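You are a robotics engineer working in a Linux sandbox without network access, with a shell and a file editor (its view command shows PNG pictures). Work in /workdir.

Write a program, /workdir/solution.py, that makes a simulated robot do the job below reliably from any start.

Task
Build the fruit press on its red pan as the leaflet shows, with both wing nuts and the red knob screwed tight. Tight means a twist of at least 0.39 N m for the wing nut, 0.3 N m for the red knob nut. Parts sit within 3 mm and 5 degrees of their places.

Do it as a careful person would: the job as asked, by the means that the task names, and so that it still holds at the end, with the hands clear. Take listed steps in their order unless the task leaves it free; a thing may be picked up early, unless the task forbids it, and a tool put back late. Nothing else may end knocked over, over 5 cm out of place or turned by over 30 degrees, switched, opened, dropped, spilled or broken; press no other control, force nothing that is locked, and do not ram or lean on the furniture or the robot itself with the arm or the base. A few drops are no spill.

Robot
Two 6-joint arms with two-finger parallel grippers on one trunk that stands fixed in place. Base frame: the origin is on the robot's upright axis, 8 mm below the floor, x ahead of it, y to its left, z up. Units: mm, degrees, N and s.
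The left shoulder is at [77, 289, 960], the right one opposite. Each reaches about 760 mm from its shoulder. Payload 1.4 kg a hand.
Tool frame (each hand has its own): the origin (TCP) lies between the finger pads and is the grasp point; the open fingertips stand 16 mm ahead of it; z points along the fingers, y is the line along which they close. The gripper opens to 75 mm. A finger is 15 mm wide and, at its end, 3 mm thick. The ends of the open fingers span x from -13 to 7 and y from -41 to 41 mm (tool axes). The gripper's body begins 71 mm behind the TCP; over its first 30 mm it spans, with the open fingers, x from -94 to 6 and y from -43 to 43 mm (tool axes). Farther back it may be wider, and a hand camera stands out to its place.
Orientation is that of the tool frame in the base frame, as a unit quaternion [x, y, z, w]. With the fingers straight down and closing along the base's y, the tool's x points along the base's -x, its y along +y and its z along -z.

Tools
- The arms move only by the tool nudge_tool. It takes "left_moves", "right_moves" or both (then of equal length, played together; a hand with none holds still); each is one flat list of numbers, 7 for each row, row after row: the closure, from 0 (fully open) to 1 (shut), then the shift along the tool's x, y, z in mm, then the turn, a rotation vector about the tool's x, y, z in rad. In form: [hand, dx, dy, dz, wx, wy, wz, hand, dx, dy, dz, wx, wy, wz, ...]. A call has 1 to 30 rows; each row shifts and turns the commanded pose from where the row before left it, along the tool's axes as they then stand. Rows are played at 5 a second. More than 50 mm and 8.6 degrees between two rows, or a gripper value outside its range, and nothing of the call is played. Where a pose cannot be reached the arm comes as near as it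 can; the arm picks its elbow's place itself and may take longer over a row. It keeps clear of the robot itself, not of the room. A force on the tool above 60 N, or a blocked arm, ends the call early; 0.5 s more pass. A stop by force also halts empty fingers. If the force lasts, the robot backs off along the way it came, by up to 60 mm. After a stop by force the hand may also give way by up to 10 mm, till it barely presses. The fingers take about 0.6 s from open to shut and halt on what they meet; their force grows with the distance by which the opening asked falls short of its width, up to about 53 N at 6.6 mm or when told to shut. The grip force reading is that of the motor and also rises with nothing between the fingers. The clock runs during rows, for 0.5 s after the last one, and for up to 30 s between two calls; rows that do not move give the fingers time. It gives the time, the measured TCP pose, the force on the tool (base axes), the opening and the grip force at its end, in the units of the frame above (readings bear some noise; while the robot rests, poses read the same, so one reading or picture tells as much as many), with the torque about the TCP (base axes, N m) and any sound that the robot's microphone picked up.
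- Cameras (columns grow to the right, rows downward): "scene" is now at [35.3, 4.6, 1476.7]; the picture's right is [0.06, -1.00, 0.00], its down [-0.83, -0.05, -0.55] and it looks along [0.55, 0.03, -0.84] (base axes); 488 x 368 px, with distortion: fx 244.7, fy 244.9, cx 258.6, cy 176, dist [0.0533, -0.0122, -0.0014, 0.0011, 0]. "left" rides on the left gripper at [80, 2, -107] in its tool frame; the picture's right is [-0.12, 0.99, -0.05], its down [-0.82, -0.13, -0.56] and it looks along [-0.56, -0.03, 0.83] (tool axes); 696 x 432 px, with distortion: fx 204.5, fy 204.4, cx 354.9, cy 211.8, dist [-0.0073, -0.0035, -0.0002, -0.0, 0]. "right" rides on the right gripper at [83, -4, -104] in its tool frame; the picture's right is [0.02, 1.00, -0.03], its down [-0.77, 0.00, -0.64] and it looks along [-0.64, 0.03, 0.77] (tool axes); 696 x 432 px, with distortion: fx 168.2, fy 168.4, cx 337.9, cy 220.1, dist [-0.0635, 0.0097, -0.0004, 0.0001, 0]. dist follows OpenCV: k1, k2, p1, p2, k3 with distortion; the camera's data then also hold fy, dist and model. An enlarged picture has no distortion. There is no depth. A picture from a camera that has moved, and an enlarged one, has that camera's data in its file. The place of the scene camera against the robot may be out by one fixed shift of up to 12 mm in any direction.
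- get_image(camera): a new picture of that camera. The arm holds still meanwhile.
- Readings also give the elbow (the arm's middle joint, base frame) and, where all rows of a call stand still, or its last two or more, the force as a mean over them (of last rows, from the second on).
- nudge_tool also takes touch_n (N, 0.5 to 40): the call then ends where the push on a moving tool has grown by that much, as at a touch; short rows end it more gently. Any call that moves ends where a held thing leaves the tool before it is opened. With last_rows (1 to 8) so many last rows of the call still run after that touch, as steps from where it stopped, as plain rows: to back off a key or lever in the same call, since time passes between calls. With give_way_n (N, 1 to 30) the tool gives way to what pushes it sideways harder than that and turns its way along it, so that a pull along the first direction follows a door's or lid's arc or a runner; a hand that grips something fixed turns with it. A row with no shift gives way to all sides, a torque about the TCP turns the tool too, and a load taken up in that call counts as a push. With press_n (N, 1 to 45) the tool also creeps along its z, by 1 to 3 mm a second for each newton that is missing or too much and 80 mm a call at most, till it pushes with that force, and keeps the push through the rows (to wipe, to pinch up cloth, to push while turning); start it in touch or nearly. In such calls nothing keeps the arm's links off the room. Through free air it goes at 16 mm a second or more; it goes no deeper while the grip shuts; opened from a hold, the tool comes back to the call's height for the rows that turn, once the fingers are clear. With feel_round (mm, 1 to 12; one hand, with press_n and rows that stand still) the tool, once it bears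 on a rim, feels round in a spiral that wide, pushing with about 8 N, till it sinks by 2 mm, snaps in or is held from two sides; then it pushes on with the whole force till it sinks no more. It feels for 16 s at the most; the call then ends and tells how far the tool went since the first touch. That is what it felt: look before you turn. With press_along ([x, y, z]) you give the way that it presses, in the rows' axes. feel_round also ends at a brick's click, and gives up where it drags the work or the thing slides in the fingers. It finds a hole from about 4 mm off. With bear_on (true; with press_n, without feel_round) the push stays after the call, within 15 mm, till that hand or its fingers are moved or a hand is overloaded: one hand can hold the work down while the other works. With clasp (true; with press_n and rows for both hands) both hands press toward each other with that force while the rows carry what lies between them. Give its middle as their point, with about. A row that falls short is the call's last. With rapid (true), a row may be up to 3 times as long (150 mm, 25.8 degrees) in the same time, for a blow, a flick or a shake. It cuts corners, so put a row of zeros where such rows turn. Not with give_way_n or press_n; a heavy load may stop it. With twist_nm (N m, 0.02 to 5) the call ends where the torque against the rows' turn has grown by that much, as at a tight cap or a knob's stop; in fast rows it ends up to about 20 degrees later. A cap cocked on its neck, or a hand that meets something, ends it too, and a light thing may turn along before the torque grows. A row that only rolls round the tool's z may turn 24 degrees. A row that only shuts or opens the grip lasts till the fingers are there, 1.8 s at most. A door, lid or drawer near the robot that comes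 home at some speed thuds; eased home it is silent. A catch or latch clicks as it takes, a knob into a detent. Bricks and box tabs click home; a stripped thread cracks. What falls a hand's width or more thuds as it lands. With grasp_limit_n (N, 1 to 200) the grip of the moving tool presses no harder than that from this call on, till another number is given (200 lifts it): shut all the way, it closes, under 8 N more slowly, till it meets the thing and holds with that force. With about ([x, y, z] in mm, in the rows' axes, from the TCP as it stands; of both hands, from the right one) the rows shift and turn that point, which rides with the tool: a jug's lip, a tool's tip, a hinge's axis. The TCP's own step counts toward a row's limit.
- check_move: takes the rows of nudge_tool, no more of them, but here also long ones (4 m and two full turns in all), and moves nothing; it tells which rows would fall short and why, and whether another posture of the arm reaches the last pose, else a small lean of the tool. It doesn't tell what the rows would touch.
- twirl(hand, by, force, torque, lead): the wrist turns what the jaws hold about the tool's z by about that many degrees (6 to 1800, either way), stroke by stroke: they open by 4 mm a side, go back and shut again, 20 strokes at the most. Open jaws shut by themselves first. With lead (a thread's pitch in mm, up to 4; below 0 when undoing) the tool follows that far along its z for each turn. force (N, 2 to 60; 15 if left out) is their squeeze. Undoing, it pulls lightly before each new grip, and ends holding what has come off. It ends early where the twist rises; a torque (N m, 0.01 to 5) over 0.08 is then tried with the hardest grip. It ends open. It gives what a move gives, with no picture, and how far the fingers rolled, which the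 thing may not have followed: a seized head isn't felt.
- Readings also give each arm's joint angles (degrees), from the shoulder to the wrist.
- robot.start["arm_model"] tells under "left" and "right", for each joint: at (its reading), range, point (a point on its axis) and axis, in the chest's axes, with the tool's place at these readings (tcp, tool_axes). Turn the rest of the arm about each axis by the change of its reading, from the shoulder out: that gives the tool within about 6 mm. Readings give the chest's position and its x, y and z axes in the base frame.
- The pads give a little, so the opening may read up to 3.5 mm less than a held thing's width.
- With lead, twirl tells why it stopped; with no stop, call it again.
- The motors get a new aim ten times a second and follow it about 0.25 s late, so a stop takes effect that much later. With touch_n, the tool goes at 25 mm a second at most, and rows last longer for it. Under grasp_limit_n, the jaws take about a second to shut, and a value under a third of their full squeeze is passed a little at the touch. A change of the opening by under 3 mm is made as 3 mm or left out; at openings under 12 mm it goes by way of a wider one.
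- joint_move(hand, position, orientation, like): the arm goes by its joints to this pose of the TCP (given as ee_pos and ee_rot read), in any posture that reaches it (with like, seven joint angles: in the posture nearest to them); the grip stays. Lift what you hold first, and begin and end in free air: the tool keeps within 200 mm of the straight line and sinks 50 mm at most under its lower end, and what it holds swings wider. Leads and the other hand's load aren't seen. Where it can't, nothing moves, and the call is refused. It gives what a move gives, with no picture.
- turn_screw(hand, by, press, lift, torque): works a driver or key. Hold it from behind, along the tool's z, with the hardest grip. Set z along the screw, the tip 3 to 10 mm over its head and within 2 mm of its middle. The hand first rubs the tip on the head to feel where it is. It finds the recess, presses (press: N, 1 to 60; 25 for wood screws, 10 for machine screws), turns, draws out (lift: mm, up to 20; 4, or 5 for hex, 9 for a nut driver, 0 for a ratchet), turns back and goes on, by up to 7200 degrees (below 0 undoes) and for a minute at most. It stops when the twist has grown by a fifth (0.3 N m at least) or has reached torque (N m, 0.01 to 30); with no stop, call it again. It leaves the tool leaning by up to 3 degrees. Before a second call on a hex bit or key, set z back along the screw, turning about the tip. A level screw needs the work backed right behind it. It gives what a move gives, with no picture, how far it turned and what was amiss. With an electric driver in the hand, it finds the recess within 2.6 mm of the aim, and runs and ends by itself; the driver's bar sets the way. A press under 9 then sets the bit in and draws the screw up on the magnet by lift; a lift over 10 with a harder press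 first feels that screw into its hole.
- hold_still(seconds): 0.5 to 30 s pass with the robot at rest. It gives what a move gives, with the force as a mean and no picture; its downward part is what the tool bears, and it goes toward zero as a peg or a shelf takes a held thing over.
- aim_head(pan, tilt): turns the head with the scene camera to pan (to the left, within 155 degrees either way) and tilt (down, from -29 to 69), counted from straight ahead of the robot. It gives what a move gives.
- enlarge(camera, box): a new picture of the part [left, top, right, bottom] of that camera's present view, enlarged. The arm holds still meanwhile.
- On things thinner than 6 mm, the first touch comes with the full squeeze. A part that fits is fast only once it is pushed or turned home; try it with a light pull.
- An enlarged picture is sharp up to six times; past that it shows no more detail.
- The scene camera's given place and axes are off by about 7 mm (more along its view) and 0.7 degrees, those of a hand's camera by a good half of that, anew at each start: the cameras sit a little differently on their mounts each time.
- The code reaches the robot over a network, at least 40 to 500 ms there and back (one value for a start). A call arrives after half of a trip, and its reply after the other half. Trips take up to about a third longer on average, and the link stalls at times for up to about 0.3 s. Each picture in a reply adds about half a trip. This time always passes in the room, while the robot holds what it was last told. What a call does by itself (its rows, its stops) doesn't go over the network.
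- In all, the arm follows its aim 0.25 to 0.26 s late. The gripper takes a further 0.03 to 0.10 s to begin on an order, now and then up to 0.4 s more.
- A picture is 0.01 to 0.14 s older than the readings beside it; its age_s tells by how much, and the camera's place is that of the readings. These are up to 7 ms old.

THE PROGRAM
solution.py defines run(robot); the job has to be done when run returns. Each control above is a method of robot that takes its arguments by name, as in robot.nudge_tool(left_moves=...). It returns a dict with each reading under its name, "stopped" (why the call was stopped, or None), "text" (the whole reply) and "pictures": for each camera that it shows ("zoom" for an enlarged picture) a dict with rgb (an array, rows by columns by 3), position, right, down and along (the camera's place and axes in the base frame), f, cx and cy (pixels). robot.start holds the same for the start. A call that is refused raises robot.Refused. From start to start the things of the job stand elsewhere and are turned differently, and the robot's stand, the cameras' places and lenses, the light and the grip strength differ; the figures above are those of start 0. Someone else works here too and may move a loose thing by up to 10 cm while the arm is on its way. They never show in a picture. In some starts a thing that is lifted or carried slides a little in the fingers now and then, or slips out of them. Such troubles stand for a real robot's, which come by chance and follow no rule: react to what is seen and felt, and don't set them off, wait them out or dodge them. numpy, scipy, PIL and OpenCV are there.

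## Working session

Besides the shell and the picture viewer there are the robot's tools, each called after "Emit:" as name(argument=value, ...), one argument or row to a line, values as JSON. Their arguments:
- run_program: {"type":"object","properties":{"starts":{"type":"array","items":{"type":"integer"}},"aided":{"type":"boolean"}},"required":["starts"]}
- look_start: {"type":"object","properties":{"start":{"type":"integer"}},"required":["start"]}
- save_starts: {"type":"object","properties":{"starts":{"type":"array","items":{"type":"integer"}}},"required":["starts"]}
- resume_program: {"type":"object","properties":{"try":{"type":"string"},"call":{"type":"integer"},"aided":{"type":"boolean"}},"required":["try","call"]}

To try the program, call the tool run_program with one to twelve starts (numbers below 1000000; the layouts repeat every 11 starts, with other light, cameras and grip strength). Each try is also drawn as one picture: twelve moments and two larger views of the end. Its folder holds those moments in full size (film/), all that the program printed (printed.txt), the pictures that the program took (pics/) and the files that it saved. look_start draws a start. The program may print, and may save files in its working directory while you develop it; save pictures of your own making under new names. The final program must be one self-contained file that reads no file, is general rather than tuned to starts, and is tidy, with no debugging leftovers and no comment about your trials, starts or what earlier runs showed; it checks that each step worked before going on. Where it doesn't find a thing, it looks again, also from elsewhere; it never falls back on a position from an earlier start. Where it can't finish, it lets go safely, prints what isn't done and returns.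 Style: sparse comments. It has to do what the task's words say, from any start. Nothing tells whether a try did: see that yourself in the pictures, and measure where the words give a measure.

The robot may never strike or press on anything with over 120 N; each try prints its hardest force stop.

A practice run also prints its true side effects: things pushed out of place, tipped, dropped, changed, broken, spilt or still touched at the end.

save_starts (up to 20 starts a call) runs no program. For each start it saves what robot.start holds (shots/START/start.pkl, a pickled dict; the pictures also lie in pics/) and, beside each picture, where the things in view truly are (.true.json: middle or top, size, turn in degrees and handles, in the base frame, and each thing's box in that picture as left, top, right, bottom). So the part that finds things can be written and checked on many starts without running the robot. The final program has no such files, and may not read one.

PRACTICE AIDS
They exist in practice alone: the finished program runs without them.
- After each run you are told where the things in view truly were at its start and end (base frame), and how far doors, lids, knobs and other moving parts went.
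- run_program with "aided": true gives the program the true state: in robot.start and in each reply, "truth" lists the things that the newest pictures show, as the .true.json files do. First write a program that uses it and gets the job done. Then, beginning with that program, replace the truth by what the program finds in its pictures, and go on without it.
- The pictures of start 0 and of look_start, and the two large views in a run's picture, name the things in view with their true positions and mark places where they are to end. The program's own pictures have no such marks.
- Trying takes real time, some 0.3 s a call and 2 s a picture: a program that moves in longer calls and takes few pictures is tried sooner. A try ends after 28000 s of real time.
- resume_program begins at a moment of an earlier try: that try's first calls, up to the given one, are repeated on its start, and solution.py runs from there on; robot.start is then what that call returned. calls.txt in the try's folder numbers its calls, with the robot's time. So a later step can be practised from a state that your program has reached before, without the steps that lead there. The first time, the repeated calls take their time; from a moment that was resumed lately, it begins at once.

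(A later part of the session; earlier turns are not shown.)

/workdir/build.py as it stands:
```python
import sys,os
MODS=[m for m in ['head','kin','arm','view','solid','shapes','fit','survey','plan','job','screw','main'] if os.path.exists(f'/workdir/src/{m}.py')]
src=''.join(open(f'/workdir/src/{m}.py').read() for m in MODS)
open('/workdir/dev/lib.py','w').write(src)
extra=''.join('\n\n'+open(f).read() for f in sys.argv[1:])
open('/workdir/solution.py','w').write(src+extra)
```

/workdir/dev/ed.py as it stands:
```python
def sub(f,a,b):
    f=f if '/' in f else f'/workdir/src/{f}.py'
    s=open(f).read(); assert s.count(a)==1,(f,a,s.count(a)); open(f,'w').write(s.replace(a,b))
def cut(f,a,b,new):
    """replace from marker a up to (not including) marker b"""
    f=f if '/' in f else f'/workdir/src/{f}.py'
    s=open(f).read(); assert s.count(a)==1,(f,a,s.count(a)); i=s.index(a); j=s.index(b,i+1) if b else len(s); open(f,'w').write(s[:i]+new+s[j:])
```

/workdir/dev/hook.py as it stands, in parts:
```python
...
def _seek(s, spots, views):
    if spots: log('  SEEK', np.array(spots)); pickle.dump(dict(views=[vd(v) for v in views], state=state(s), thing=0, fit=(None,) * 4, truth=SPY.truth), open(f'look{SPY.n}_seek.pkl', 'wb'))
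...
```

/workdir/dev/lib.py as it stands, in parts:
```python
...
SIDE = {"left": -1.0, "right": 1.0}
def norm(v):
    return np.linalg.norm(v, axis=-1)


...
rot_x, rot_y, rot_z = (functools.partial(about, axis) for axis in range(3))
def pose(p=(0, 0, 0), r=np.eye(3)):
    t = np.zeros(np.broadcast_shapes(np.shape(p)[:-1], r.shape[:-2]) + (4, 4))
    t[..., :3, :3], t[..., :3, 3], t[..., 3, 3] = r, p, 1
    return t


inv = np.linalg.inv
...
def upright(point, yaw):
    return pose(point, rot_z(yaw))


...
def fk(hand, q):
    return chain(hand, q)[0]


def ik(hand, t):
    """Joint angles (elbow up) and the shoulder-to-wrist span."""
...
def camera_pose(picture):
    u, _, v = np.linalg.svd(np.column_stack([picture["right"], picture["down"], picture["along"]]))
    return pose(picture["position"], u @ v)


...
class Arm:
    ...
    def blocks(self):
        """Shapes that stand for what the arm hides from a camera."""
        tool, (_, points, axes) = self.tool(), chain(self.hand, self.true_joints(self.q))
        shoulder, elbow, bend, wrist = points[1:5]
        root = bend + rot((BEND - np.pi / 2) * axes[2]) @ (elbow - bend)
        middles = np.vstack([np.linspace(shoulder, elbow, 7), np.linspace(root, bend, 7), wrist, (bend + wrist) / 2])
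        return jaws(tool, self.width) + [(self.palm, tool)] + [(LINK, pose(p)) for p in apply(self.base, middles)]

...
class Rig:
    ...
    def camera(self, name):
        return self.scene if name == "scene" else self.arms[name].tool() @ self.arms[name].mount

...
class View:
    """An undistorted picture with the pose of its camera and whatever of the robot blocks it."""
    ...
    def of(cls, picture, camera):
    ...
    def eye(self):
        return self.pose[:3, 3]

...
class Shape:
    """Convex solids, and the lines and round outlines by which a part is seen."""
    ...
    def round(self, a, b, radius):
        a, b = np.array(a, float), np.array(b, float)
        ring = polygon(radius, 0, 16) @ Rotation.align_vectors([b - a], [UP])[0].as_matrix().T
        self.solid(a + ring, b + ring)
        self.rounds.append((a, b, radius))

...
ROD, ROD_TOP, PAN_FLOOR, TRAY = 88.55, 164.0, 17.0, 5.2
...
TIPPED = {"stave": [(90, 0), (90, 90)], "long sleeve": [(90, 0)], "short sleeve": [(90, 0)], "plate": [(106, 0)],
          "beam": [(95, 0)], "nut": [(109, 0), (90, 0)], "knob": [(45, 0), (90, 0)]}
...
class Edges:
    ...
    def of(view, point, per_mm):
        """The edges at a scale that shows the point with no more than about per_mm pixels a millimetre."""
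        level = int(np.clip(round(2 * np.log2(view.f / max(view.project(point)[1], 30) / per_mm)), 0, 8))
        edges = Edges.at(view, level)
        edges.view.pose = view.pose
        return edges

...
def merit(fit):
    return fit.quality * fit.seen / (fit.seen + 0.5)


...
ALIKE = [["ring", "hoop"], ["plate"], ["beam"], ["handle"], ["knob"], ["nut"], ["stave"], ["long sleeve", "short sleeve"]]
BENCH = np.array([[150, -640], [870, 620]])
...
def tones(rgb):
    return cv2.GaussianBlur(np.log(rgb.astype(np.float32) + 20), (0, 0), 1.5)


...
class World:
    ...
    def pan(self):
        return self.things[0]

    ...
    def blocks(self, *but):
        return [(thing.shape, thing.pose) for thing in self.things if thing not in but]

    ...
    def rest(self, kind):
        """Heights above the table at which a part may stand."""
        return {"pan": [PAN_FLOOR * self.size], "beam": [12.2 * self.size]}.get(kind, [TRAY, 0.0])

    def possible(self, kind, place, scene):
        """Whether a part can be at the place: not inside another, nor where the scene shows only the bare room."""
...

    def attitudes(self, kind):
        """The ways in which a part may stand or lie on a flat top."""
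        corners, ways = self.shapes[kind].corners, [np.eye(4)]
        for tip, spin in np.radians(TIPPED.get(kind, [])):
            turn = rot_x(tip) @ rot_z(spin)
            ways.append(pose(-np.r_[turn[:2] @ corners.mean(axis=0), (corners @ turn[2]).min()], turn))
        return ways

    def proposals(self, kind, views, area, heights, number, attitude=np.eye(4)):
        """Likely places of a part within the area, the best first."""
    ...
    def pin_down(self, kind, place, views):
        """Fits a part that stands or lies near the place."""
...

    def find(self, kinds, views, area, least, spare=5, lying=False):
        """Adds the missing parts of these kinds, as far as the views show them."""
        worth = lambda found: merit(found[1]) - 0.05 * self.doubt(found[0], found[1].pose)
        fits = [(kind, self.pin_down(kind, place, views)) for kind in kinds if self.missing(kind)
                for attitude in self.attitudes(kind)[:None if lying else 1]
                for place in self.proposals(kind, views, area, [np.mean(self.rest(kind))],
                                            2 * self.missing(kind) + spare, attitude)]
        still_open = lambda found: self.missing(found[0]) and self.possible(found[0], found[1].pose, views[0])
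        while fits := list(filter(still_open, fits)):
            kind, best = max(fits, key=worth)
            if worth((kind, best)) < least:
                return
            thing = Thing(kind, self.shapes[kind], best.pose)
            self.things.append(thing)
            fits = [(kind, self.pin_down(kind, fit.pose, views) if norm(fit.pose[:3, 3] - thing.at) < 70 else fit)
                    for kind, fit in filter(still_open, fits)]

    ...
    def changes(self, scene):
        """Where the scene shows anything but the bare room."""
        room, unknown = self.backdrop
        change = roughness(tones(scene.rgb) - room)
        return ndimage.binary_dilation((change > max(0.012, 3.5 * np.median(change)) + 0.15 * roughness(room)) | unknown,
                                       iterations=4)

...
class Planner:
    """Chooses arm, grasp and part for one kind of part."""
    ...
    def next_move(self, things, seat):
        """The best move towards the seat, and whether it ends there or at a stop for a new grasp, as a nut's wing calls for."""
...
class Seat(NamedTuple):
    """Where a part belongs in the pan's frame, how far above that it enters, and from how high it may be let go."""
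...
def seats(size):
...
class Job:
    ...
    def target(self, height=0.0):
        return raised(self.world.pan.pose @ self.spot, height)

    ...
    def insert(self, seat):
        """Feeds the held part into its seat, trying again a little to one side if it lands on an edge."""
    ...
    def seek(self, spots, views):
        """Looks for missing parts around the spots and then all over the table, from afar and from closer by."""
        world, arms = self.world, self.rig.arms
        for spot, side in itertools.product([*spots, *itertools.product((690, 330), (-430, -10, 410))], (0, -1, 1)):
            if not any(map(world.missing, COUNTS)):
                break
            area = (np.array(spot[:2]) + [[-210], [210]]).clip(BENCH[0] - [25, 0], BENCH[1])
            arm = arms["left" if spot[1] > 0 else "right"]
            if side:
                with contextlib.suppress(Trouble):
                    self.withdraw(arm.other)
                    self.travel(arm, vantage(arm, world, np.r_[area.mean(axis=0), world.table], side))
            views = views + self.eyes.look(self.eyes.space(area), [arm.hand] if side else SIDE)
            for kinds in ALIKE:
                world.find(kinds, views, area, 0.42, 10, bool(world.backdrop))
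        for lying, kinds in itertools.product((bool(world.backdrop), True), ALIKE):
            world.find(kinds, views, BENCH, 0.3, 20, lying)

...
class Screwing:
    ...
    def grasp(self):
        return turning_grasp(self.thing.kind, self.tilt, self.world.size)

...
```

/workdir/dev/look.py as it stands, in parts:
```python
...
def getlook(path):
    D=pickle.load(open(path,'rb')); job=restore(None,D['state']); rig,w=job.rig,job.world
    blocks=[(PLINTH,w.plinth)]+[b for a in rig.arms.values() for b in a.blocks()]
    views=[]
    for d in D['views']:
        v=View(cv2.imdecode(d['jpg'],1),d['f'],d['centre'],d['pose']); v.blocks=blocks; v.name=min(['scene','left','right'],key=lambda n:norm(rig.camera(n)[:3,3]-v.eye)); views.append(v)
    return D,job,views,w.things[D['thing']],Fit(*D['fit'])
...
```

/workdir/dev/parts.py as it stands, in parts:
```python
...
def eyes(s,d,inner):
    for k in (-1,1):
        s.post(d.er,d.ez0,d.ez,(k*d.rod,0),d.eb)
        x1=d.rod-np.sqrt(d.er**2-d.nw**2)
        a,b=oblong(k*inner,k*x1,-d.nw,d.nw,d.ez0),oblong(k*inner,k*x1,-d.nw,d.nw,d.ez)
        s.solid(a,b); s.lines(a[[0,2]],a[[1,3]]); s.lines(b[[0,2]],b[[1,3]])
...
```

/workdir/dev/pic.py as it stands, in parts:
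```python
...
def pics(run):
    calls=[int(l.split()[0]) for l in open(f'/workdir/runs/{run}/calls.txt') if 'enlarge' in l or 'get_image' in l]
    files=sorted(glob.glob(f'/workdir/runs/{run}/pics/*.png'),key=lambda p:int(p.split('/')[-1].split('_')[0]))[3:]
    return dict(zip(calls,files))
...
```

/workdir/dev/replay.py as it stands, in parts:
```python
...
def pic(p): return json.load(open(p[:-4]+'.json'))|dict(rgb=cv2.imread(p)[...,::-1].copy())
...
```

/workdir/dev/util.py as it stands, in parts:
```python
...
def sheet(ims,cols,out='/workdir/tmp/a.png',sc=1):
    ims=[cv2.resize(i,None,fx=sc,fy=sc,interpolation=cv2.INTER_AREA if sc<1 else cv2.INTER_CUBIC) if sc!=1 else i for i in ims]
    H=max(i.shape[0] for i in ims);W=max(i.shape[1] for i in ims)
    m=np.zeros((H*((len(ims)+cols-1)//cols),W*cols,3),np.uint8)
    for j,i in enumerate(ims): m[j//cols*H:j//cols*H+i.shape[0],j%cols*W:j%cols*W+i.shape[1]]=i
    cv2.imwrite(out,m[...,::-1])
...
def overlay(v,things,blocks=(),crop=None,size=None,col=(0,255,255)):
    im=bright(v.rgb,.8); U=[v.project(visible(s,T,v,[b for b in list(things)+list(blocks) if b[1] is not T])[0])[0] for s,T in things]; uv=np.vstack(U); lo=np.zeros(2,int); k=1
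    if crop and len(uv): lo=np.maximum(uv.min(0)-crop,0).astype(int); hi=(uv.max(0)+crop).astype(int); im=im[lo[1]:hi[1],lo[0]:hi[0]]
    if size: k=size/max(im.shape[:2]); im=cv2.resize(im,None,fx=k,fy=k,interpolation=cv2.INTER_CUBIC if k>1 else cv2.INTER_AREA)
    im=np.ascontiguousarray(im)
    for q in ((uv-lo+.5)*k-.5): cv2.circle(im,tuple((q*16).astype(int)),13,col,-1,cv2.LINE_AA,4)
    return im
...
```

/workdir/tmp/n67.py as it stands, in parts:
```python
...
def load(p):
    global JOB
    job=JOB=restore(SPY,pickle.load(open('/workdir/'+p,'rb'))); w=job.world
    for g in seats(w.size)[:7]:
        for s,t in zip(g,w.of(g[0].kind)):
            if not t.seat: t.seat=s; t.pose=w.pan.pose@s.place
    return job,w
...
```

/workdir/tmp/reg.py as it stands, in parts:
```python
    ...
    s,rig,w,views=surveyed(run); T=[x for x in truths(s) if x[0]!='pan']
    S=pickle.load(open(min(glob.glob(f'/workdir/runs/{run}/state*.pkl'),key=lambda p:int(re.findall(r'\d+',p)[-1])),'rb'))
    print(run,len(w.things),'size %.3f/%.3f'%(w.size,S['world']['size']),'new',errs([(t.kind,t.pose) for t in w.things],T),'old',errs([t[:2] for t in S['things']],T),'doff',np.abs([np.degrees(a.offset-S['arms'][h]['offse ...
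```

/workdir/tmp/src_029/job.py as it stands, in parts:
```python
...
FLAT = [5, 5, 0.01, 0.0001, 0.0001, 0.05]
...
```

View /workdir/tmp/a.png

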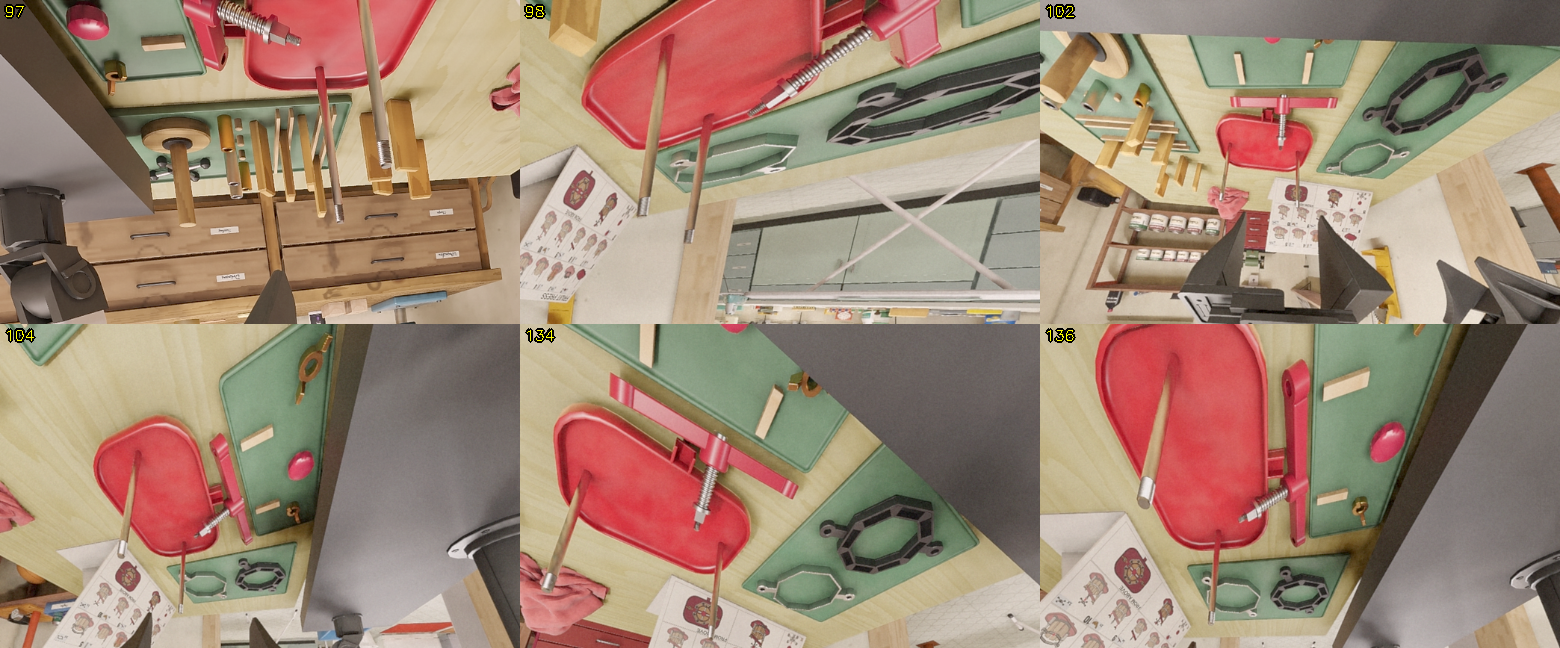

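```bash
cd /workdir; sed -n 1,94p src/survey.py; cat dev/replay.py | head -60
```

```text
COUNTS = {"ring": 1, "hoop": 1, "plate": 1, "beam": 1, "handle": 1, "knob": 1, "nut": 2, "stave": 8,
          "long sleeve": 2, "short sleeve": 2}
ALIKE = [["ring", "hoop"], ["plate"], ["beam"], ["handle"], ["knob"], ["nut"], ["stave"], ["long sleeve", "short sleeve"]]
BENCH = np.array([[150, -640], [870, 620]])
LEVEL, ASKEW = [8, 8, 2, 0.004, 0.004, 0.3], [5, 5, 2, 0.05, 0.05, 0.2]
PLINTH = Shape(10)
PLINTH.solid(oblong(-300, 0, -425, 425, -60), oblong(-300, 0, -425, 425, 0))
PLINTH.solid(*[polygon(56, z, 12, (-100, -300)) for z in (0, 70)])
PLINTH.solid(*[polygon(56, z, 12, (-100, 300)) for z in (0, 70)])
PLINTH.lines(*[np.array([[0, y, 0], [0, y, -60]]) for y in (-400, 400)])


def turns(kind, step, lying=False):
    """Yaws that tell a part's attitudes apart."""
    count = 1 + (kind in REVERSIBLE) if lying else SYMMETRY.get(kind)
    return np.arange(0, 2 * np.pi / count - 1e-6, np.radians(step)) if count else [0.0]


def best_views(views, point, radius, number):
    """The views that show the place around the point best, from different sides."""
    probes = point + np.vstack([polygon(radius, 15, 8), polygon(radius / 2, 40, 4)])
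    worth = []
    for view in views:
        uv, depth = view.project(probes)
        seen = view.inside(uv) & (depth > 30)
        for other, at in view.blocks:
            if seen.any():
                seen &= ~other.hides(apply(inv(at), probes), apply(inv(at), view.eye), 0)
        worth.append(seen.mean() ** 2 * min(1.5, view.f / np.linalg.norm(view.eye - point)))
    worth, ways, chosen = np.array(worth), unit([view.eye - point for view in views]), []
    while len(chosen) < number and worth.max() > 0.06:
        k = worth.argmax()
        chosen.append(views[k])
        worth *= np.clip(np.linalg.norm(ways - ways[k], axis=1) / 0.5, 0, 1)
    return chosen


def tones(rgb):
    return cv2.GaussianBlur(np.log(rgb.astype(np.float32) + 20), (0, 0), 1.5)


def roughness(picture):
    return np.hypot(*[norm(np.gradient(picture, axis=axis)) for axis in (0, 1)])


class Thing:
    def __init__(self, kind, shape, place):
        self.kind, self.shape, self.pose = kind, shape, place
        self.home, self.seat = place, None

    @property
    def at(self):
        return self.pose[:3, 3]

    def corners(self):
        return apply(self.pose, self.shape.corners)

    def around(self, margin):
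        """Points that enclose the part with a margin."""
        return np.vstack([self.corners() + margin * way for way in [*np.eye(3), *-np.eye(3)]])

    def variants(self, count):
        """Its pose, and if that would show, the same turned by count small steps either way."""
        if self.kind not in SYMMETRY and not tipped(self.pose):
            return self.pose[None]
        middle = self.corners().mean(axis=0)
        step = 2 / norm((self.corners() - middle)[:, :2]).max()
        return upright(middle, step * np.arange(-count, count + 1)) @ pose(-middle) @ self.pose


class World:
    """The parts, and the table that they stand on."""

    def __init__(self):
        self.things, self.shapes, self.size, self.table = [], dict(SHAPES), 1.0, 742.0
        self.clutter, self.flats, self.plinth = np.zeros((0, 3)), np.zeros((0, 3)), pose([154, 0, 857])
        self.clearings, self.letdowns, self.backdrop = np.zeros((0, 3)), [], None

    @property
    def pan(self):
        return self.things[0]

    def of(self, kind):
        return [thing for thing in self.things if thing.kind == kind]

    def missing(self, kind):
        return COUNTS[kind] - len(self.of(kind))

    def doubt(self, kind, place):
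        """How often a part of this kind has given trouble at this place."""
        middle = self.shapes[kind].corners.mean(axis=0)
        return sum(kind == other and norm(apply(place, middle) - apply(at, middle)) < 8 for other, at in self.letdowns)
import os; os.environ['OPENBLAS_NUM_THREADS']='1'
import sys,json,glob; sys.path.insert(0,'/workdir/dev')
from util import *
import lib
def pic(p): return json.load(open(p[:-4]+'.json'))|dict(rgb=cv2.imread(p)[...,::-1].copy())
def survey_data(run):
    """rig, shots, scene (uncalibrated) from the pictures of a run"""
    s=int(run.split('start')[1]); d=f'/workdir/runs/{run}/pics/'
    class R:
        start=pickle.load(open(f'/workdir/shots/{s}/start.pkl','rb')); Z=iter(sorted(glob.glob(d+'???_zoom.png')))
        def enlarge(self,**k): return dict(pictures=dict(zoom=pic(next(self.Z))))
    rig=Rig(R()); shots=[]
    for h,arm in rig.arms.items():
        last=mirrored(arm,PARK)[0]
        for p in sorted(glob.glob(d+f'???_{h}.png'))[1:12]:
            P=pic(p); q=ik(h,camera_pose(P)@inv(arm.mount))[0]; shots.append((arm,q,-PLAY*np.sign(q[0]-last),View.of(P,camera_pose(P)))); last=q[0]
        arm.q=arm.wish=mirrored(arm,PARK)
    w=World(); eyes=Eyes(rig,w)
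    return rig,w,eyes,shots,eyes.overview()
def calibrated(run):
    f=f'/workdir/tmp/cal_{run}.pkl'
    rig,w,eyes,shots,scene=survey_data(run)
    if os.path.exists(f):
        D=pickle.load(open(f,'rb')); w.clutter=D['clutter']; rig.scene=scene.pose=D['poses'][-1]
        for s,p in zip(shots,D['poses']): s[3].pose=p
        for h,a in rig.arms.items(): a.offset,a.base,a.mount=D[h]
    else:
        w.clutter=calibrate(rig,shots,scene)
        pickle.dump(dict(clutter=w.clutter,poses=[s[3].pose for s in shots]+[scene.pose])|{h:(a.offset,a.base,a.mount) for h,a in rig.arms.items()},open(f,'wb'))
    return rig,w,eyes,shots,scene
def views_of(w,shots,scene):
    for arm,_,_,view in shots:
        tool=view.pose@inv(arm.mount); view.blocks=jaws(tool,arm.width)+[(arm.palm,tool)]
    views=[scene]+[s[3] for s in shots]; w.find_plinth(views)
    for v in views: v.blocks.append((PLINTH,w.plinth))
    return views
def truth(s): return {t['name']:t for p in glob.glob(f'/workdir/shots/{s}/pics/*.true.json') for t in (lambda j: j if isinstance(j,list) else j['things'])(json.load(open(p)))}
```

```bash
cd /workdir && cat dev/look.py; sed -n 1,75p src/view.py; ls runs/054_start1024/pics | tail -5; cat runs/054_start1024/pics/$(ls runs/054_start1024/pics | grep json | tail -1)
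```

```text
import os; os.environ['OPENBLAS_NUM_THREADS']='1'
import sys; sys.path.insert(0,'/workdir/dev')
from util import *
import lib
_src=open('/workdir/dev/hook.py').read()
exec(_src[_src.index('def restore'):_src.index('JOB = None')]); exec(_src[_src.index('def pg'):_src.index('def after')])
def getlook(path):
    D=pickle.load(open(path,'rb')); job=restore(None,D['state']); rig,w=job.rig,job.world
    blocks=[(PLINTH,w.plinth)]+[b for a in rig.arms.values() for b in a.blocks()]
    views=[]
    for d in D['views']:
        v=View(cv2.imdecode(d['jpg'],1),d['f'],d['centre'],d['pose']); v.blocks=blocks; v.name=min(['scene','left','right'],key=lambda n:norm(rig.camera(n)[:3,3]-v.eye)); views.append(v)
    return D,job,views,w.things[D['thing']],Fit(*D['fit'])
def draw(path,size=640):
    D,job,views,t,fit=getlook(path); t.pose=fit.pose
    return [label(overlay(v,job.world.blocks(),v.blocks,size=size),v.name+' '+pg(v.pose,job.rig.camera(v.name))) for v in views]
if __name__=='__main__':
    ims=[i for p in sys.argv[2:] for i in draw(f'/workdir/runs/{sys.argv[1]}/look{p}.pkl',int(os.environ.get('SZ',620)))]
    sheet(ims,int(os.environ.get('COLS',3)))


def lens_matrix(lens):
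    return np.array([[lens["f"], 0, lens["cx"] - 0.5], [0, lens.get("fy", lens["f"]), lens["cy"] - 0.5], [0, 0, 1]])


def distorted(lens, rays):
    points = np.c_[rays, np.ones(len(rays))]
    return cv2.projectPoints(points, np.zeros(3), np.zeros(3), lens_matrix(lens),
                             np.array(lens.get("dist", [0] * 5), float))[0][:, 0]


class View:
    """An undistorted picture with the pose of its camera and whatever of the robot blocks it."""

    def __init__(self, rgb, f, centre, camera, valid=None):
        self.rgb, self.f, self.centre, self.pose = rgb, f, np.asarray(centre, float), camera
        self.valid = np.ones(rgb.shape[:2], bool) if valid is None else valid
        self.blocks, self.fresh = [], None

    @classmethod
    def of(cls, picture, camera):
        rgb, matrix = picture["rgb"], lens_matrix(picture)
        valid = None
        if "dist" in picture:
            flat = matrix.copy()
            flat[1, 1] = flat[0, 0]
            u, v = cv2.initUndistortRectifyMap(matrix, np.array(picture["dist"], float), None, flat,
                                               rgb.shape[1::-1], cv2.CV_32FC1)
            valid = (u > 0) & (v > 0) & (u < rgb.shape[1] - 1) & (v < rgb.shape[0] - 1)
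            rgb = cv2.remap(rgb, u, v, cv2.INTER_CUBIC, borderMode=cv2.BORDER_REPLICATE)
        return cls(rgb, picture["f"], matrix[:2, 2], camera, valid)

    @property
    def eye(self):
        return self.pose[:3, 3]

    def rebase(self, change):
        self.pose = change @ self.pose
        self.blocks = [(shape, change @ at) for shape, at in self.blocks]

    def project(self, points):
        local = apply(inv(self.pose), points)
        depth = np.maximum(local[..., 2], 1e-3)
        return local[..., :2] / depth[..., None] * self.f + self.centre, local[..., 2]

    def inside(self, uv, border=2):
        height, width = self.valid.shape
        u, v = uv[..., 0], uv[..., 1]
        ok = (u >= border) & (v >= border) & (u < width - border - 1) & (v < height - border - 1)
        return ok & self.valid[np.clip(v, 0, height - 1).astype(int), np.clip(u, 0, width - 1).astype(int)]

    def on_plane(self, uv, z):
        rays = np.c_[(np.atleast_2d(uv) - self.centre) / self.f, np.ones(len(np.atleast_2d(uv)))] @ self.pose[:3, :3].T
        return self.eye + rays * ((z - self.eye[2]) / rays[:, 2:])


def features(view, keep):
    """The rays, codes and weights of a view's 2000 best features; a wide picture is taken strip by strip to save memory."""
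    grey, mask = cv2.cvtColor(view.rgb, cv2.COLOR_RGB2GRAY), np.uint8(keep & view.valid)
    sift, found = cv2.SIFT_create(2000, contrastThreshold=0.02, enable_precise_upscale=True), [np.zeros((0, 132))]
    cuts = np.linspace(0, grey.shape[1], grey.size // 330000 + 2).astype(int)
    for left, right in zip(cuts, cuts[1:]):
        strip = slice(max(left - 100, 0), right + 100)
        keys, codes = sift.detectAndCompute(grey[:, strip], mask[:, strip])
        found += [[key.pt[0] + strip.start, key.pt[1], key.size, key.response, *codes[k]] for k, key in enumerate(keys)
                  if left <= key.pt[0] + strip.start < right]
    found = np.vstack(found)
    uv, size, _, codes = np.hsplit(found[np.argsort(-found[:, 3])[:2000]], [2, 3, 4])
    weight = view.f / np.sqrt(np.maximum(1, size[:, 0] / 4))
    return (uv - view.centre) / view.f, np.sqrt(codes / codes.sum(axis=1, keepdims=True), dtype=np.float32), weight


def tracks(views, found):
    """Chains matching features; gives each sighting's view, point number, ray and weight."""
169_zoom.png
174_zoom.json
174_zoom.png
177_zoom.json
177_zoom.png
{"position": [167.8, 198.4, 1085.1], "right": [-0.5713, 0.8194, 0.0473], "down": [0.2838, 0.1432, 0.9481], "along": [0.7701, 0.5551, -0.3143], "f": 375.5, "cx": 223.9, "cy": 419.5, "age_s": 0.048}
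```

```bash
cd /workdir && cat dev/pic.py; grep -n "def enlarged" -A12 src/view.py; cat src/fit.py | sed -n 1,193p
```

```text
import sys,glob,os; sys.path.insert(0,'/workdir/dev')
from util import *
def pics(run):
    calls=[int(l.split()[0]) for l in open(f'/workdir/runs/{run}/calls.txt') if 'enlarge' in l or 'get_image' in l]
    files=sorted(glob.glob(f'/workdir/runs/{run}/pics/*.png'),key=lambda p:int(p.split('/')[-1].split('_')[0]))[3:]
    return dict(zip(calls,files))
if __name__=='__main__':
    P=pics(sys.argv[1]); ims=[]
    for n in sys.argv[2:]:
        im=cv2.imread(P[int(n)])[...,::-1]; k=int(os.environ.get('SZ',600))/max(im.shape); ims.append(label(bright(cv2.resize(im,None,fx=k,fy=k)),n))
    sheet(ims,int(os.environ.get('COLS',2)))
214:def enlarged(rig, name, low, high):
215-    box = [int(v) for v in np.r_[np.floor(low), np.ceil(high)].clip(0, np.tile(rig.lens[name]["size"], 2))]
216-    return View.of(rig.robot.enlarge(camera=name, box=box)["pictures"]["zoom"], rig.camera(name))
217-
218-
219-def mosaic(rig, low, high, f):
220-    """One scene picture of focal length f, put together from enlargements that cover a box."""
221-    lens = rig.lens["scene"]
222-    tile = np.array(lens["size"]) * lens["f"] / f
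223-    counts = np.maximum(1, np.ceil((high - low) / tile - 0.1)).astype(int)
224-    step = (high - low) / counts
225-    tiles = [enlarged(rig, "scene", low + step * k - 2, low + step * np.add(k, 1) + 2) for k in np.ndindex(*counts)]
226-    if len(tiles) == 1:


EDGE, BINS = 448.0, 12


def contrast(gx, gy, nx, ny):
    across, along = gx * nx + gy * ny, gy * nx - gx * ny
    return np.maximum(np.sqrt((across ** 2).sum(axis=-1)) - np.sqrt((along ** 2).sum(axis=-1)), 0)


class Edges:
    """The edges of a view, shrunk by half octaves."""

    def __init__(self, view, level):
        shrink = 2 ** (-level / 2)
        rgb = cv2.GaussianBlur(view.rgb, (0, 0), 0.4 / shrink) if level else view.rgb
        size = tuple(int(n * shrink) for n in rgb.shape[1::-1])
        rgb = cv2.warpAffine(rgb, np.eye(2, 3) * shrink, size)
        valid = cv2.warpAffine(view.valid.astype(np.uint8), np.eye(2, 3) * shrink, size, flags=cv2.INTER_NEAREST)
        self.view = View(rgb, view.f * shrink, view.centre * shrink, view.pose, valid > 0)
        tone = cv2.GaussianBlur(np.sqrt(rgb.astype(np.float32) + 6) * 22, (0, 0), 0.8)
        fresh = 1 if view.fresh is None else cv2.warpAffine(np.float32(view.fresh), np.eye(2, 3) * shrink, size)[..., None]
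        self.slopes = [np.int16(cv2.Scharr(tone, -1, dx, 1 - dx, scale=3.84) * fresh) for dx in (1, 0)]

    @staticmethod
    @functools.lru_cache(12)
    def at(view, level):
        return Edges(view, level)

    @staticmethod
    def of(view, point, per_mm):
        """The edges at a scale that shows the point with no more than about per_mm pixels a millimetre."""
        level = int(np.clip(round(2 * np.log2(view.f / max(view.project(point)[1], 30) / per_mm)), 0, 8))
        edges = Edges.at(view, level)
        edges.view.pose = view.pose
        return edges

    def normals(self, points, tangents):
        uv = self.view.project(points)[0]
        way = self.view.project(points + 0.1 * tangents)[0] - uv
        return uv, unit(way[:, ::-1] * [1, -1] + 1e-9)

    def nearest(self, uv, normal, width):
        """Offset along each normal to the likeliest edge within about width pixels, and how clear that edge is."""
        offsets = np.arange(-int(4.4 * width) - 2, int(4.4 * width) + 3) / 2
        spots = uv[:, None] + offsets[:, None] * normal[:, None]
        side = (normal[:, ::-1] * [1.2, -1.2])[:, None]
        gx, gy = [sum(np.float32(cv2.remap(g, np.float32(spots + k * side), None, cv2.INTER_LINEAR)) for k in (-1, 0, 1)) / 3
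                  for g in self.slopes]
        size = contrast(gx, gy, normal[:, 0, None, None], normal[:, 1, None, None])
        size = ndimage.convolve1d(size, [0.25, 0.5, 0.25], axis=1)
        before, here, after = size[:, :-2], size[:, 1:-1], size[:, 2:]
        peak = (here > before) & (here >= after)
        places = offsets[1:-1] + peak * (before - after) / np.minimum(before + after - 2 * here, -1e-6) / 4
        clear = peak * here ** 2 / (here ** 2 + EDGE ** 2)
        best = np.arange(len(uv)), (clear * here ** 0.3 * np.exp(-0.5 * (places / width) ** 2)).argmax(axis=1)
        return places[best], clear[best]

    def grain(self):
        """The direction and the squared size of the slope over all colours."""
        xx, xy, yy = [cv2.GaussianBlur(np.einsum("vuc,vuc->vu", a, b, dtype=np.float32), (0, 0), 0.7)
                      for a, b in itertools.combinations_with_replacement(self.slopes, 2)]
        return np.arctan2(2 * xy, xx - yy) / 2, np.hypot(2 * xy, xx - yy)

    def evidence(self):
        """For each direction, how much more of an edge lies at each pixel than around it."""
        angle, size = self.grain()
        v, u = np.indices(size.shape, np.float32)
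        clear = size / (size + EDGE ** 2) * ndimage.binary_erosion(self.view.valid, iterations=3)
        for k in (-1, 1):
            clear *= size >= cv2.remap(size, u + k * np.cos(angle), v + k * np.sin(angle), cv2.INTER_LINEAR)
        maps = []
        for k in range(BINS):
            own = (clear * np.clip(1.7 - np.abs(wrap(angle - k * np.pi / BINS, np.pi)) * BINS / np.pi, 0, 1)).astype(np.float32)
            near = np.minimum(3 * cv2.GaussianBlur(own, (0, 0), 1.2), 1)
            maps.append(np.uint8(120 * (near - cv2.blur(near, (17, 17)) + 1) + 0.5))
        return maps


def visible(shape, place, view, blocks=()):
    """The points and directions of the shape's lines that the view shows, and their share of those facing it."""
    eye = apply(inv(place), view.eye)
    points, tangents = shape.outline(eye)
    facing = ~shape.hides(points, eye, -0.35)
    points, tangents = apply(place, points[facing]), tangents[facing] @ place[:3, :3].T
    uv, depth = view.project(points)
    seen = view.inside(uv, 4) & (depth > 25)
    for other, at in [*view.blocks, *blocks]:
        if seen.any():
            back = inv(at)
            seen[seen] = ~other.hides(apply(back, points[seen]), apply(back, view.eye), -0.2)
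    return points[seen], tangents[seen], seen.mean() if len(seen) else 0.0


def scan(shape, places, views, cell, count=0, axes=np.eye(3)[:2], blocks=(), most=80):
    """How well the shape's lines meet edges, for each place shifted by up to count cells along both axes."""
    size = 2 * count + 1
    total = np.zeros((len(places), size, size), np.float32)
    for view in views:
        edges = Edges.of(view, places[0][:3, 3], 1.7 / cell)
        small = edges.view
        lens = np.array([[small.f, 0, small.centre[0]], [0, small.f, small.centre[1]], [0, 0, 1]]) @ view.pose[:3, :3].T
        warp = np.c_[lens @ axes.T * cell, np.zeros(3)]
        for sheet, place in zip(total, places):
            points, tangents, share = visible(shape, place, view, blocks)
            pick = np.unique(np.linspace(0, len(points) - 1, min(len(points), most)).astype(int))
            normal = edges.normals(points[pick], tangents[pick])[1]
            bins = np.round(np.arctan2(normal[:, 1], normal[:, 0]) * BINS / np.pi).astype(int) % BINS
            votes = np.zeros((size, size), np.float32)
            for corner, k in zip((points[pick] - view.eye - count * cell * axes.sum(axis=0)) @ lens.T, bins):
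                warp[:, 2] = corner
                votes += cv2.warpPerspective(edges.evidence[k], warp, (size, size), borderValue=120,
                                             flags=cv2.INTER_LINEAR | cv2.WARP_INVERSE_MAP)
            if len(pick):
                sheet += (votes / len(pick) / 120 - 1) * share
    return total / len(views)


def peaks(scores, places, cell, number, axes=np.eye(3)[:2]):
    """The best separate maxima of a scan, as scores and places."""
    best, count = scores.max(axis=0), scores.shape[1] // 2
    rows, columns = np.nonzero(best == ndimage.maximum_filter(best, 5))
    order = np.argsort(-best[rows, columns])[:number]
    return [(best[j, i], nudged(places[scores[:, j, i].argmax()], np.r_[(np.array([i, j]) - count) * cell @ axes, 0, 0, 0]))
            for j, i in zip(rows[order], columns[order])]


def hunches(shape, places, views, cell, count, number, blocks, axes=np.eye(3)[:2]):
    """Starting places for fits, from a scan around the given ones."""
    scores = scan(shape, places, views, cell, count, axes, blocks, 110)
    scores -= 0.003 * np.hypot(*np.mgrid[-count:count + 1, -count:count + 1])
    return [place for _, place in peaks(scores, places, cell, number, axes)]


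class Fit(NamedTuple):
    pose: np.ndarray
    quality: float
    seen: float
    size: float


def refine(shape, place, views, spread, blocks=(), widths=(2, 1.2, 0.7, 0.4), frame=None, prior=None):
    """Fits the shape's lines to the views' edges. Spread is how far the place may stray from the prior,
    as shifts and turns in the frame's axes; a seventh number lets the size change too."""
    prior = place if prior is None else prior
    frame = pose(place[:3, 3]) if frame is None else frame
    firm = np.r_[spread, 1e-6][:7] ** -2.0
    to_frame = np.kron(np.eye(2), frame[:3, :3].T)
    size, quality, seen = 1.0, 0.0, 0.0
    for width in widths:
        sights = []
        for view in views:
            points, tangents, share = visible(shape, place, view, blocks)
            depth = view.project(points)[1]
            bands = np.log(depth.max(initial=1) / depth) // 0.5
            for band in np.unique(bands) if len(points) >= 8 else ():
                some = bands == band
                sights.append((Edges.of(view, points[some].mean(axis=0), 2.5 / width), apply(inv(place), points[some]),
                               tangents[some] @ place[:3, :3], share * some.mean(), min(1, 150 / len(points))))
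        for _ in range(3):
            stray = np.r_[to_frame @ gap(place @ inv(prior) @ frame, frame), size - 1]
            lhs, rhs, marks = np.diag(firm), -firm * stray, []
            for edges, points, tangents, share, worth in sights:
                points, view = apply(place, points * size), edges.view
                uv, normal = edges.normals(points, tangents @ place[:3, :3].T)
                per_mm = view.f / view.project(points)[1]
                reach = max(1.2, width * np.median(per_mm))
                offset, clear = edges.nearest(uv, normal, reach)
                push = np.c_[normal, -((uv - view.centre) * normal).sum(axis=1) / view.f] @ view.pose[:3, :3].T * per_mm[:, None]
                slope = np.c_[np.c_[push, np.cross(points - frame[:3, 3], push)] @ to_frame.T,
                              ((points - place[:3, 3]) * push).sum(axis=1)]
                weight = worth * clear / (offset ** 2 + (0.6 * reach) ** 2)
                lhs += slope.T @ (slope * weight[:, None])
                rhs += slope.T @ (weight * offset)
                marks.append([share * np.mean(clear * np.exp(-0.5 * (offset / max(0.8, 0.5 * reach)) ** 2)), share])
            step = np.linalg.solve(lhs, rhs)
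            place = frame @ nudged(np.eye(4), step[:6]) @ inv(frame) @ place
            size += step[6]
            if marks:
                quality, seen = np.sum(marks, axis=0)
                quality /= seen
    return Fit(place, quality, seen, size)


def merit(fit):
    return fit.quality * fit.seen / (fit.seen + 0.5)


def likeliest(shape, starts, views, spread, blocks, **options):
    """The best of the fits from several places, with a little favour for the first."""
    fits = [refine(shape, start, views, spread, blocks, **options) for start in starts]
    return max(fits, key=lambda fit: merit(fit) + 0.015 * (fit is fits[0]))
```

```bash
cd /workdir && cp -r src src_bak4 && python3 - <<'E'
import sys; sys.path.insert(0,'dev')
from ed import *
sub('survey','''    def attitudes(self, kind):
        """The ways in which a part may stand or lie on a flat top."""
        corners, ways = self.shapes[kind].corners, [np.eye(4)]
        for tip, spin in np.radians(TIPPED.get(kind, [])):
            turn = rot_x(tip) @ rot_z(spin)
''','''    def attitudes(self, kind, slopes=FLAT):
        """The ways in which a part may stand, or lie at one of the slopes."""
        corners, ways = self.shapes[kind].corners, [np.eye(4)]
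        for (tip, spin), slope in itertools.product(np.radians(TIPPED.get(kind, [])), np.radians(slopes)):
            turn = rot_x(tip - slope) @ rot_z(spin)
''')
sub('survey','least, spare=5, lying=False):','least, spare=5, slopes=()):')
sub('survey','self.attitudes(kind)[:None if lying else 1]','self.attitudes(kind, slopes)')
sub('survey','PLINTH = Shape(10)','FLAT, PROPPED = (0,), range(10, 61, 10)\nPLINTH = Shape(10)')
sub('job','''        world, arms = self.world, self.rig.arms
        for spot, side in''','''        world, arms, slopes = self.world, self.rig.arms, FLAT if self.world.backdrop else ()
        for spot, side in''')
sub('job','''                world.find(kinds, views, area, 0.42, 10, bool(world.backdrop))
        for lying, kinds in itertools.product((bool(world.backdrop), True), ALIKE):
            world.find(kinds, views, BENCH, 0.3, 20, lying)''','''                world.find(kinds, views, area, 0.42, 10, slopes)
                if side == 1 and any(spot is other for other in spots):
                    world.find(kinds, views, area, 0.45, 4, PROPPED)
        for slopes, kinds in itertools.product((slopes, FLAT), ALIKE):
            world.find(kinds, views, BENCH, 0.3, 20, slopes)''')
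E
grep -n "attitudes\|\.find(" src/*.py; python3 build.py
cat > tmp/k24.py <<'E'
import sys,json,time; sys.path.insert(0,'/workdir/dev')
from look import *
from pic import pics
from replay import pic
def seekviews(run,n,more):
    D,job,views,_,_=getlook(f'/workdir/runs/{run}/look{n}_seek.pkl'); w=job.world; P=pics(run)
    import glob
    S=pickle.load(open(sorted(glob.glob(f'/workdir/runs/{run}/state*.pkl'))[-1],'rb')); w.backdrop=tones(cv2.imdecode(S['backdrop'][0],1)),cv2.imdecode(S['backdrop'][1],0)>0
    views[0].valid=views[0].rgb.max(axis=2)>8; views[0].fresh=w.changes(views[0])
    mounts={}
    for k in (n-1,n):
        C=camera_pose(pic(P[k])); h=min(SIDE,key=lambda h:norm(job.rig.camera(h)[:3,3]-C[:3,3])); mounts[h]=inv(fk(h,job.rig.arms[h].q))@C
    for k,h in more:
        a=job.rig.arms[h]; p=pic(P[k]); a.q=ik(h,camera_pose(p)@inv(mounts[h]))[0]; v=View.of(p,job.rig.camera(h)); v.blocks=job.eyes.blocks(); views.append(v)
    return job,w,views
if __name__=='__main__':
    job,w,views=seekviews('054_start1024',98,[(99,'left'),(100,'right'),(102,'right'),(104,'right')])
    area=(np.array([301.9,-117.6])+[[-210],[210]]).clip(BENCH[0]-[25,0],BENCH[1])
    for att,s in zip(w.attitudes('beam',range(0,61,5))[1:],range(0,61,5)):
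        t0=time.time(); L=[w.pin_down('beam',p,views) for p in w.proposals('beam',views,area,[np.mean(w.rest('beam'))],6,att)]
        print(s,'%.0f s'%(time.time()-t0),[('%.2f'%merit(f),*f.pose[:3,3].round().astype(int).tolist(),round(np.degrees(np.arccos(f.pose[2,2]))),int(w.possible('beam',f.pose,views[0]))) for f in L[:4]])
E
python3 tmp/k24.py
```

```text
src/job.py:39:            world.find(kinds, views, BENCH, 0.4)
src/job.py:43:                world.find(kinds, views, BENCH, least, spare)
src/job.py:438:                world.find(kinds, views, area, 0.42, 10, slopes)
src/job.py:440:                    world.find(kinds, views, area, 0.45, 4, PROPPED)
src/job.py:442:            world.find(kinds, views, BENCH, 0.3, 20, slopes)
src/plan.py:204:        self.twins, self.waists = twins(kind, world.shapes[kind]), zip(world.attitudes(kind)[1:], WAISTS.get(kind, ()))
src/survey.py:17:    """Yaws that tell a part's attitudes apart."""
src/survey.py:149:    def attitudes(self, kind, slopes=FLAT):
src/survey.py:197:                for attitude in self.attitudes(kind, slopes)
0 9 s [('0.26', 261, -115, 768, 99, 1), ('0.24', 259, -104, 790, 97, 1), ('0.16', 264, -174, 771, 98, 1), ('0.16', 264, -174, 771, 98, 1)]
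5 9 s [('0.14', 242, -85, 775, 90, 0), ('0.11', 258, -118, 788, 91, 1), ('0.12', 253, -100, 772, 89, 0), ('0.16', 259, -90, 782, 87, 1)]
10 10 s [('0.17', 246, -74, 764, 82, 0), ('0.16', 248, -162, 769, 82, 0), ('0.17', 172, -106, 780, 79, 1), ('0.07', 292, -92, 767, 88, 1)]
15 9 s [('0.29', 247, -109, 765, 77, 1), ('0.29', 246, -124, 766, 80, 1), ('0.22', 172, -106, 780, 77, 1), ('0.16', 172, -107, 781, 78, 1)]
20 9 s [('0.28', 247, -124, 765, 76, 1), ('0.30', 247, -119, 764, 73, 1), ('0.28', 247, -111, 764, 75, 1), ('0.12', 271, -10, 765, 74, 1)]
25 9 s [('0.24', 268, -72, 765, 72, 1), ('0.29', 270, -106, 765, 73, 1), ('0.29', 245, -106, 766, 72, 1), ('0.47', 265, -113, 764, 61, 1)]
30 10 s [('0.48', 265, -113, 764, 61, 1), ('0.18', 268, -75, 765, 67, 1), ('0.48', 265, -113, 764, 61, 1), ('0.18', 155, -58, 781, 64, 1)]
35 9 s [('0.19', 267, -90, 767, 65, 1), ('0.47', 265, -113, 764, 61, 1), ('0.41', 162, -127, 781, 60, 1), ('0.47', 265, -113, 764, 61, 1)]
40 8 s [('0.46', 265, -113, 764, 60, 1), ('0.01', 178, -69, 767, 55, 1), ('0.47', 265, -113, 764, 60, 1)]
45 6 s [('0.17', 154, -321, 778, 51, 1), ('0.02', 179, -33, 774, 53, 1)]
50 6 s [('0.38', 266, -113, 764, 52, 1), ('0.04', 104, -328, 771, 47, 1)]
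55 6 s [('0.30', 268, -112, 763, 44, 1), ('0.18', 153, -315, 780, 39, 1)]
60 6 s [('0.03', 111, -114, 767, 34, 1), ('0.03', 97, -34, 781, 34, 1), ('0.01', 104, -15, 781, 34, 1), ('0.10', 151, -72, 771, 36, 1)]
```

```bash
cd /workdir && python3 - <<'E'
import sys; sys.path.insert(0,'dev')
from ed import *
sub('survey','range(10, 61, 10)','range(12, 61, 12)')
sub('job','area, 0.45, 4, PROPPED','area, 0.43, 4, PROPPED')
E
python3 build.py; cat > tmp/k25.py <<'E'
exec(open('/workdir/tmp/k24.py').read().split("if __name__")[0])
job,w,views=seekviews('054_start1024',98,[(99,'left'),(100,'right'),(102,'right'),(104,'right')])
area=(np.array([301.9,-117.6])+[[-210],[210]]).clip(BENCH[0]-[25,0],BENCH[1])
t0=time.time(); w.find(['beam'],views,area,0.43,4,PROPPED); b=w.of('beam')[0]; print(time.time()-t0,b.pose)
sheet([overlay(v,[(b.shape,b.pose)],v.blocks,size=600) for v in views[-2:]],2)
def plan(s):
    P=Planner(job.rig,w,'beam'); t0=time.time()
    try:
        m,d=P.next_move([b],s); T=m.source@m.grasp.approach; print(m.arm.hand,d,m.cost,m.grasp.width,'z',T[:3,2],'y',T[:3,1],'put z',(m.target@m.grasp.tool)[:3,2],m.target[:3,3],time.time()-t0)
    except Trouble as e: print(e)
plan(Seat('beam',upright([0,0,13*w.size],0.0),(ROD_TOP-13)*w.size,45))
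for g in seats(w.size)[:6]:
    for s,t in zip(g,w.of(g[0].kind)): t.seat=s; t.pose=w.pan.pose@s.place
plan(seats(w.size)[6][0])
E
python3 tmp/k25.py
```

```text
47.759225368499756 [[  -0.    -0.5    0.9  264.8]
 [   1.    -0.     0.  -113.2]
 [  -0.     0.9    0.5  764. ]
 [   0.     0.     0.     1. ]]
left True 9.101256272063072 11.381049975223014 z [ 0.5  0.  -0.9] y [-0.  1. -0.] put z [ 1.  -0.1  0. ] [ 386.1 -153.4  782.1] 1.0268964767456055
left False 6.199291585354227 14.898829058473765 z [ 0.4  0.  -0.9] y [ 0. -1.  0.] put z [ 0.2  0.4 -0.9] [392.3  91.5 770.5] 1.6047923564910889
```

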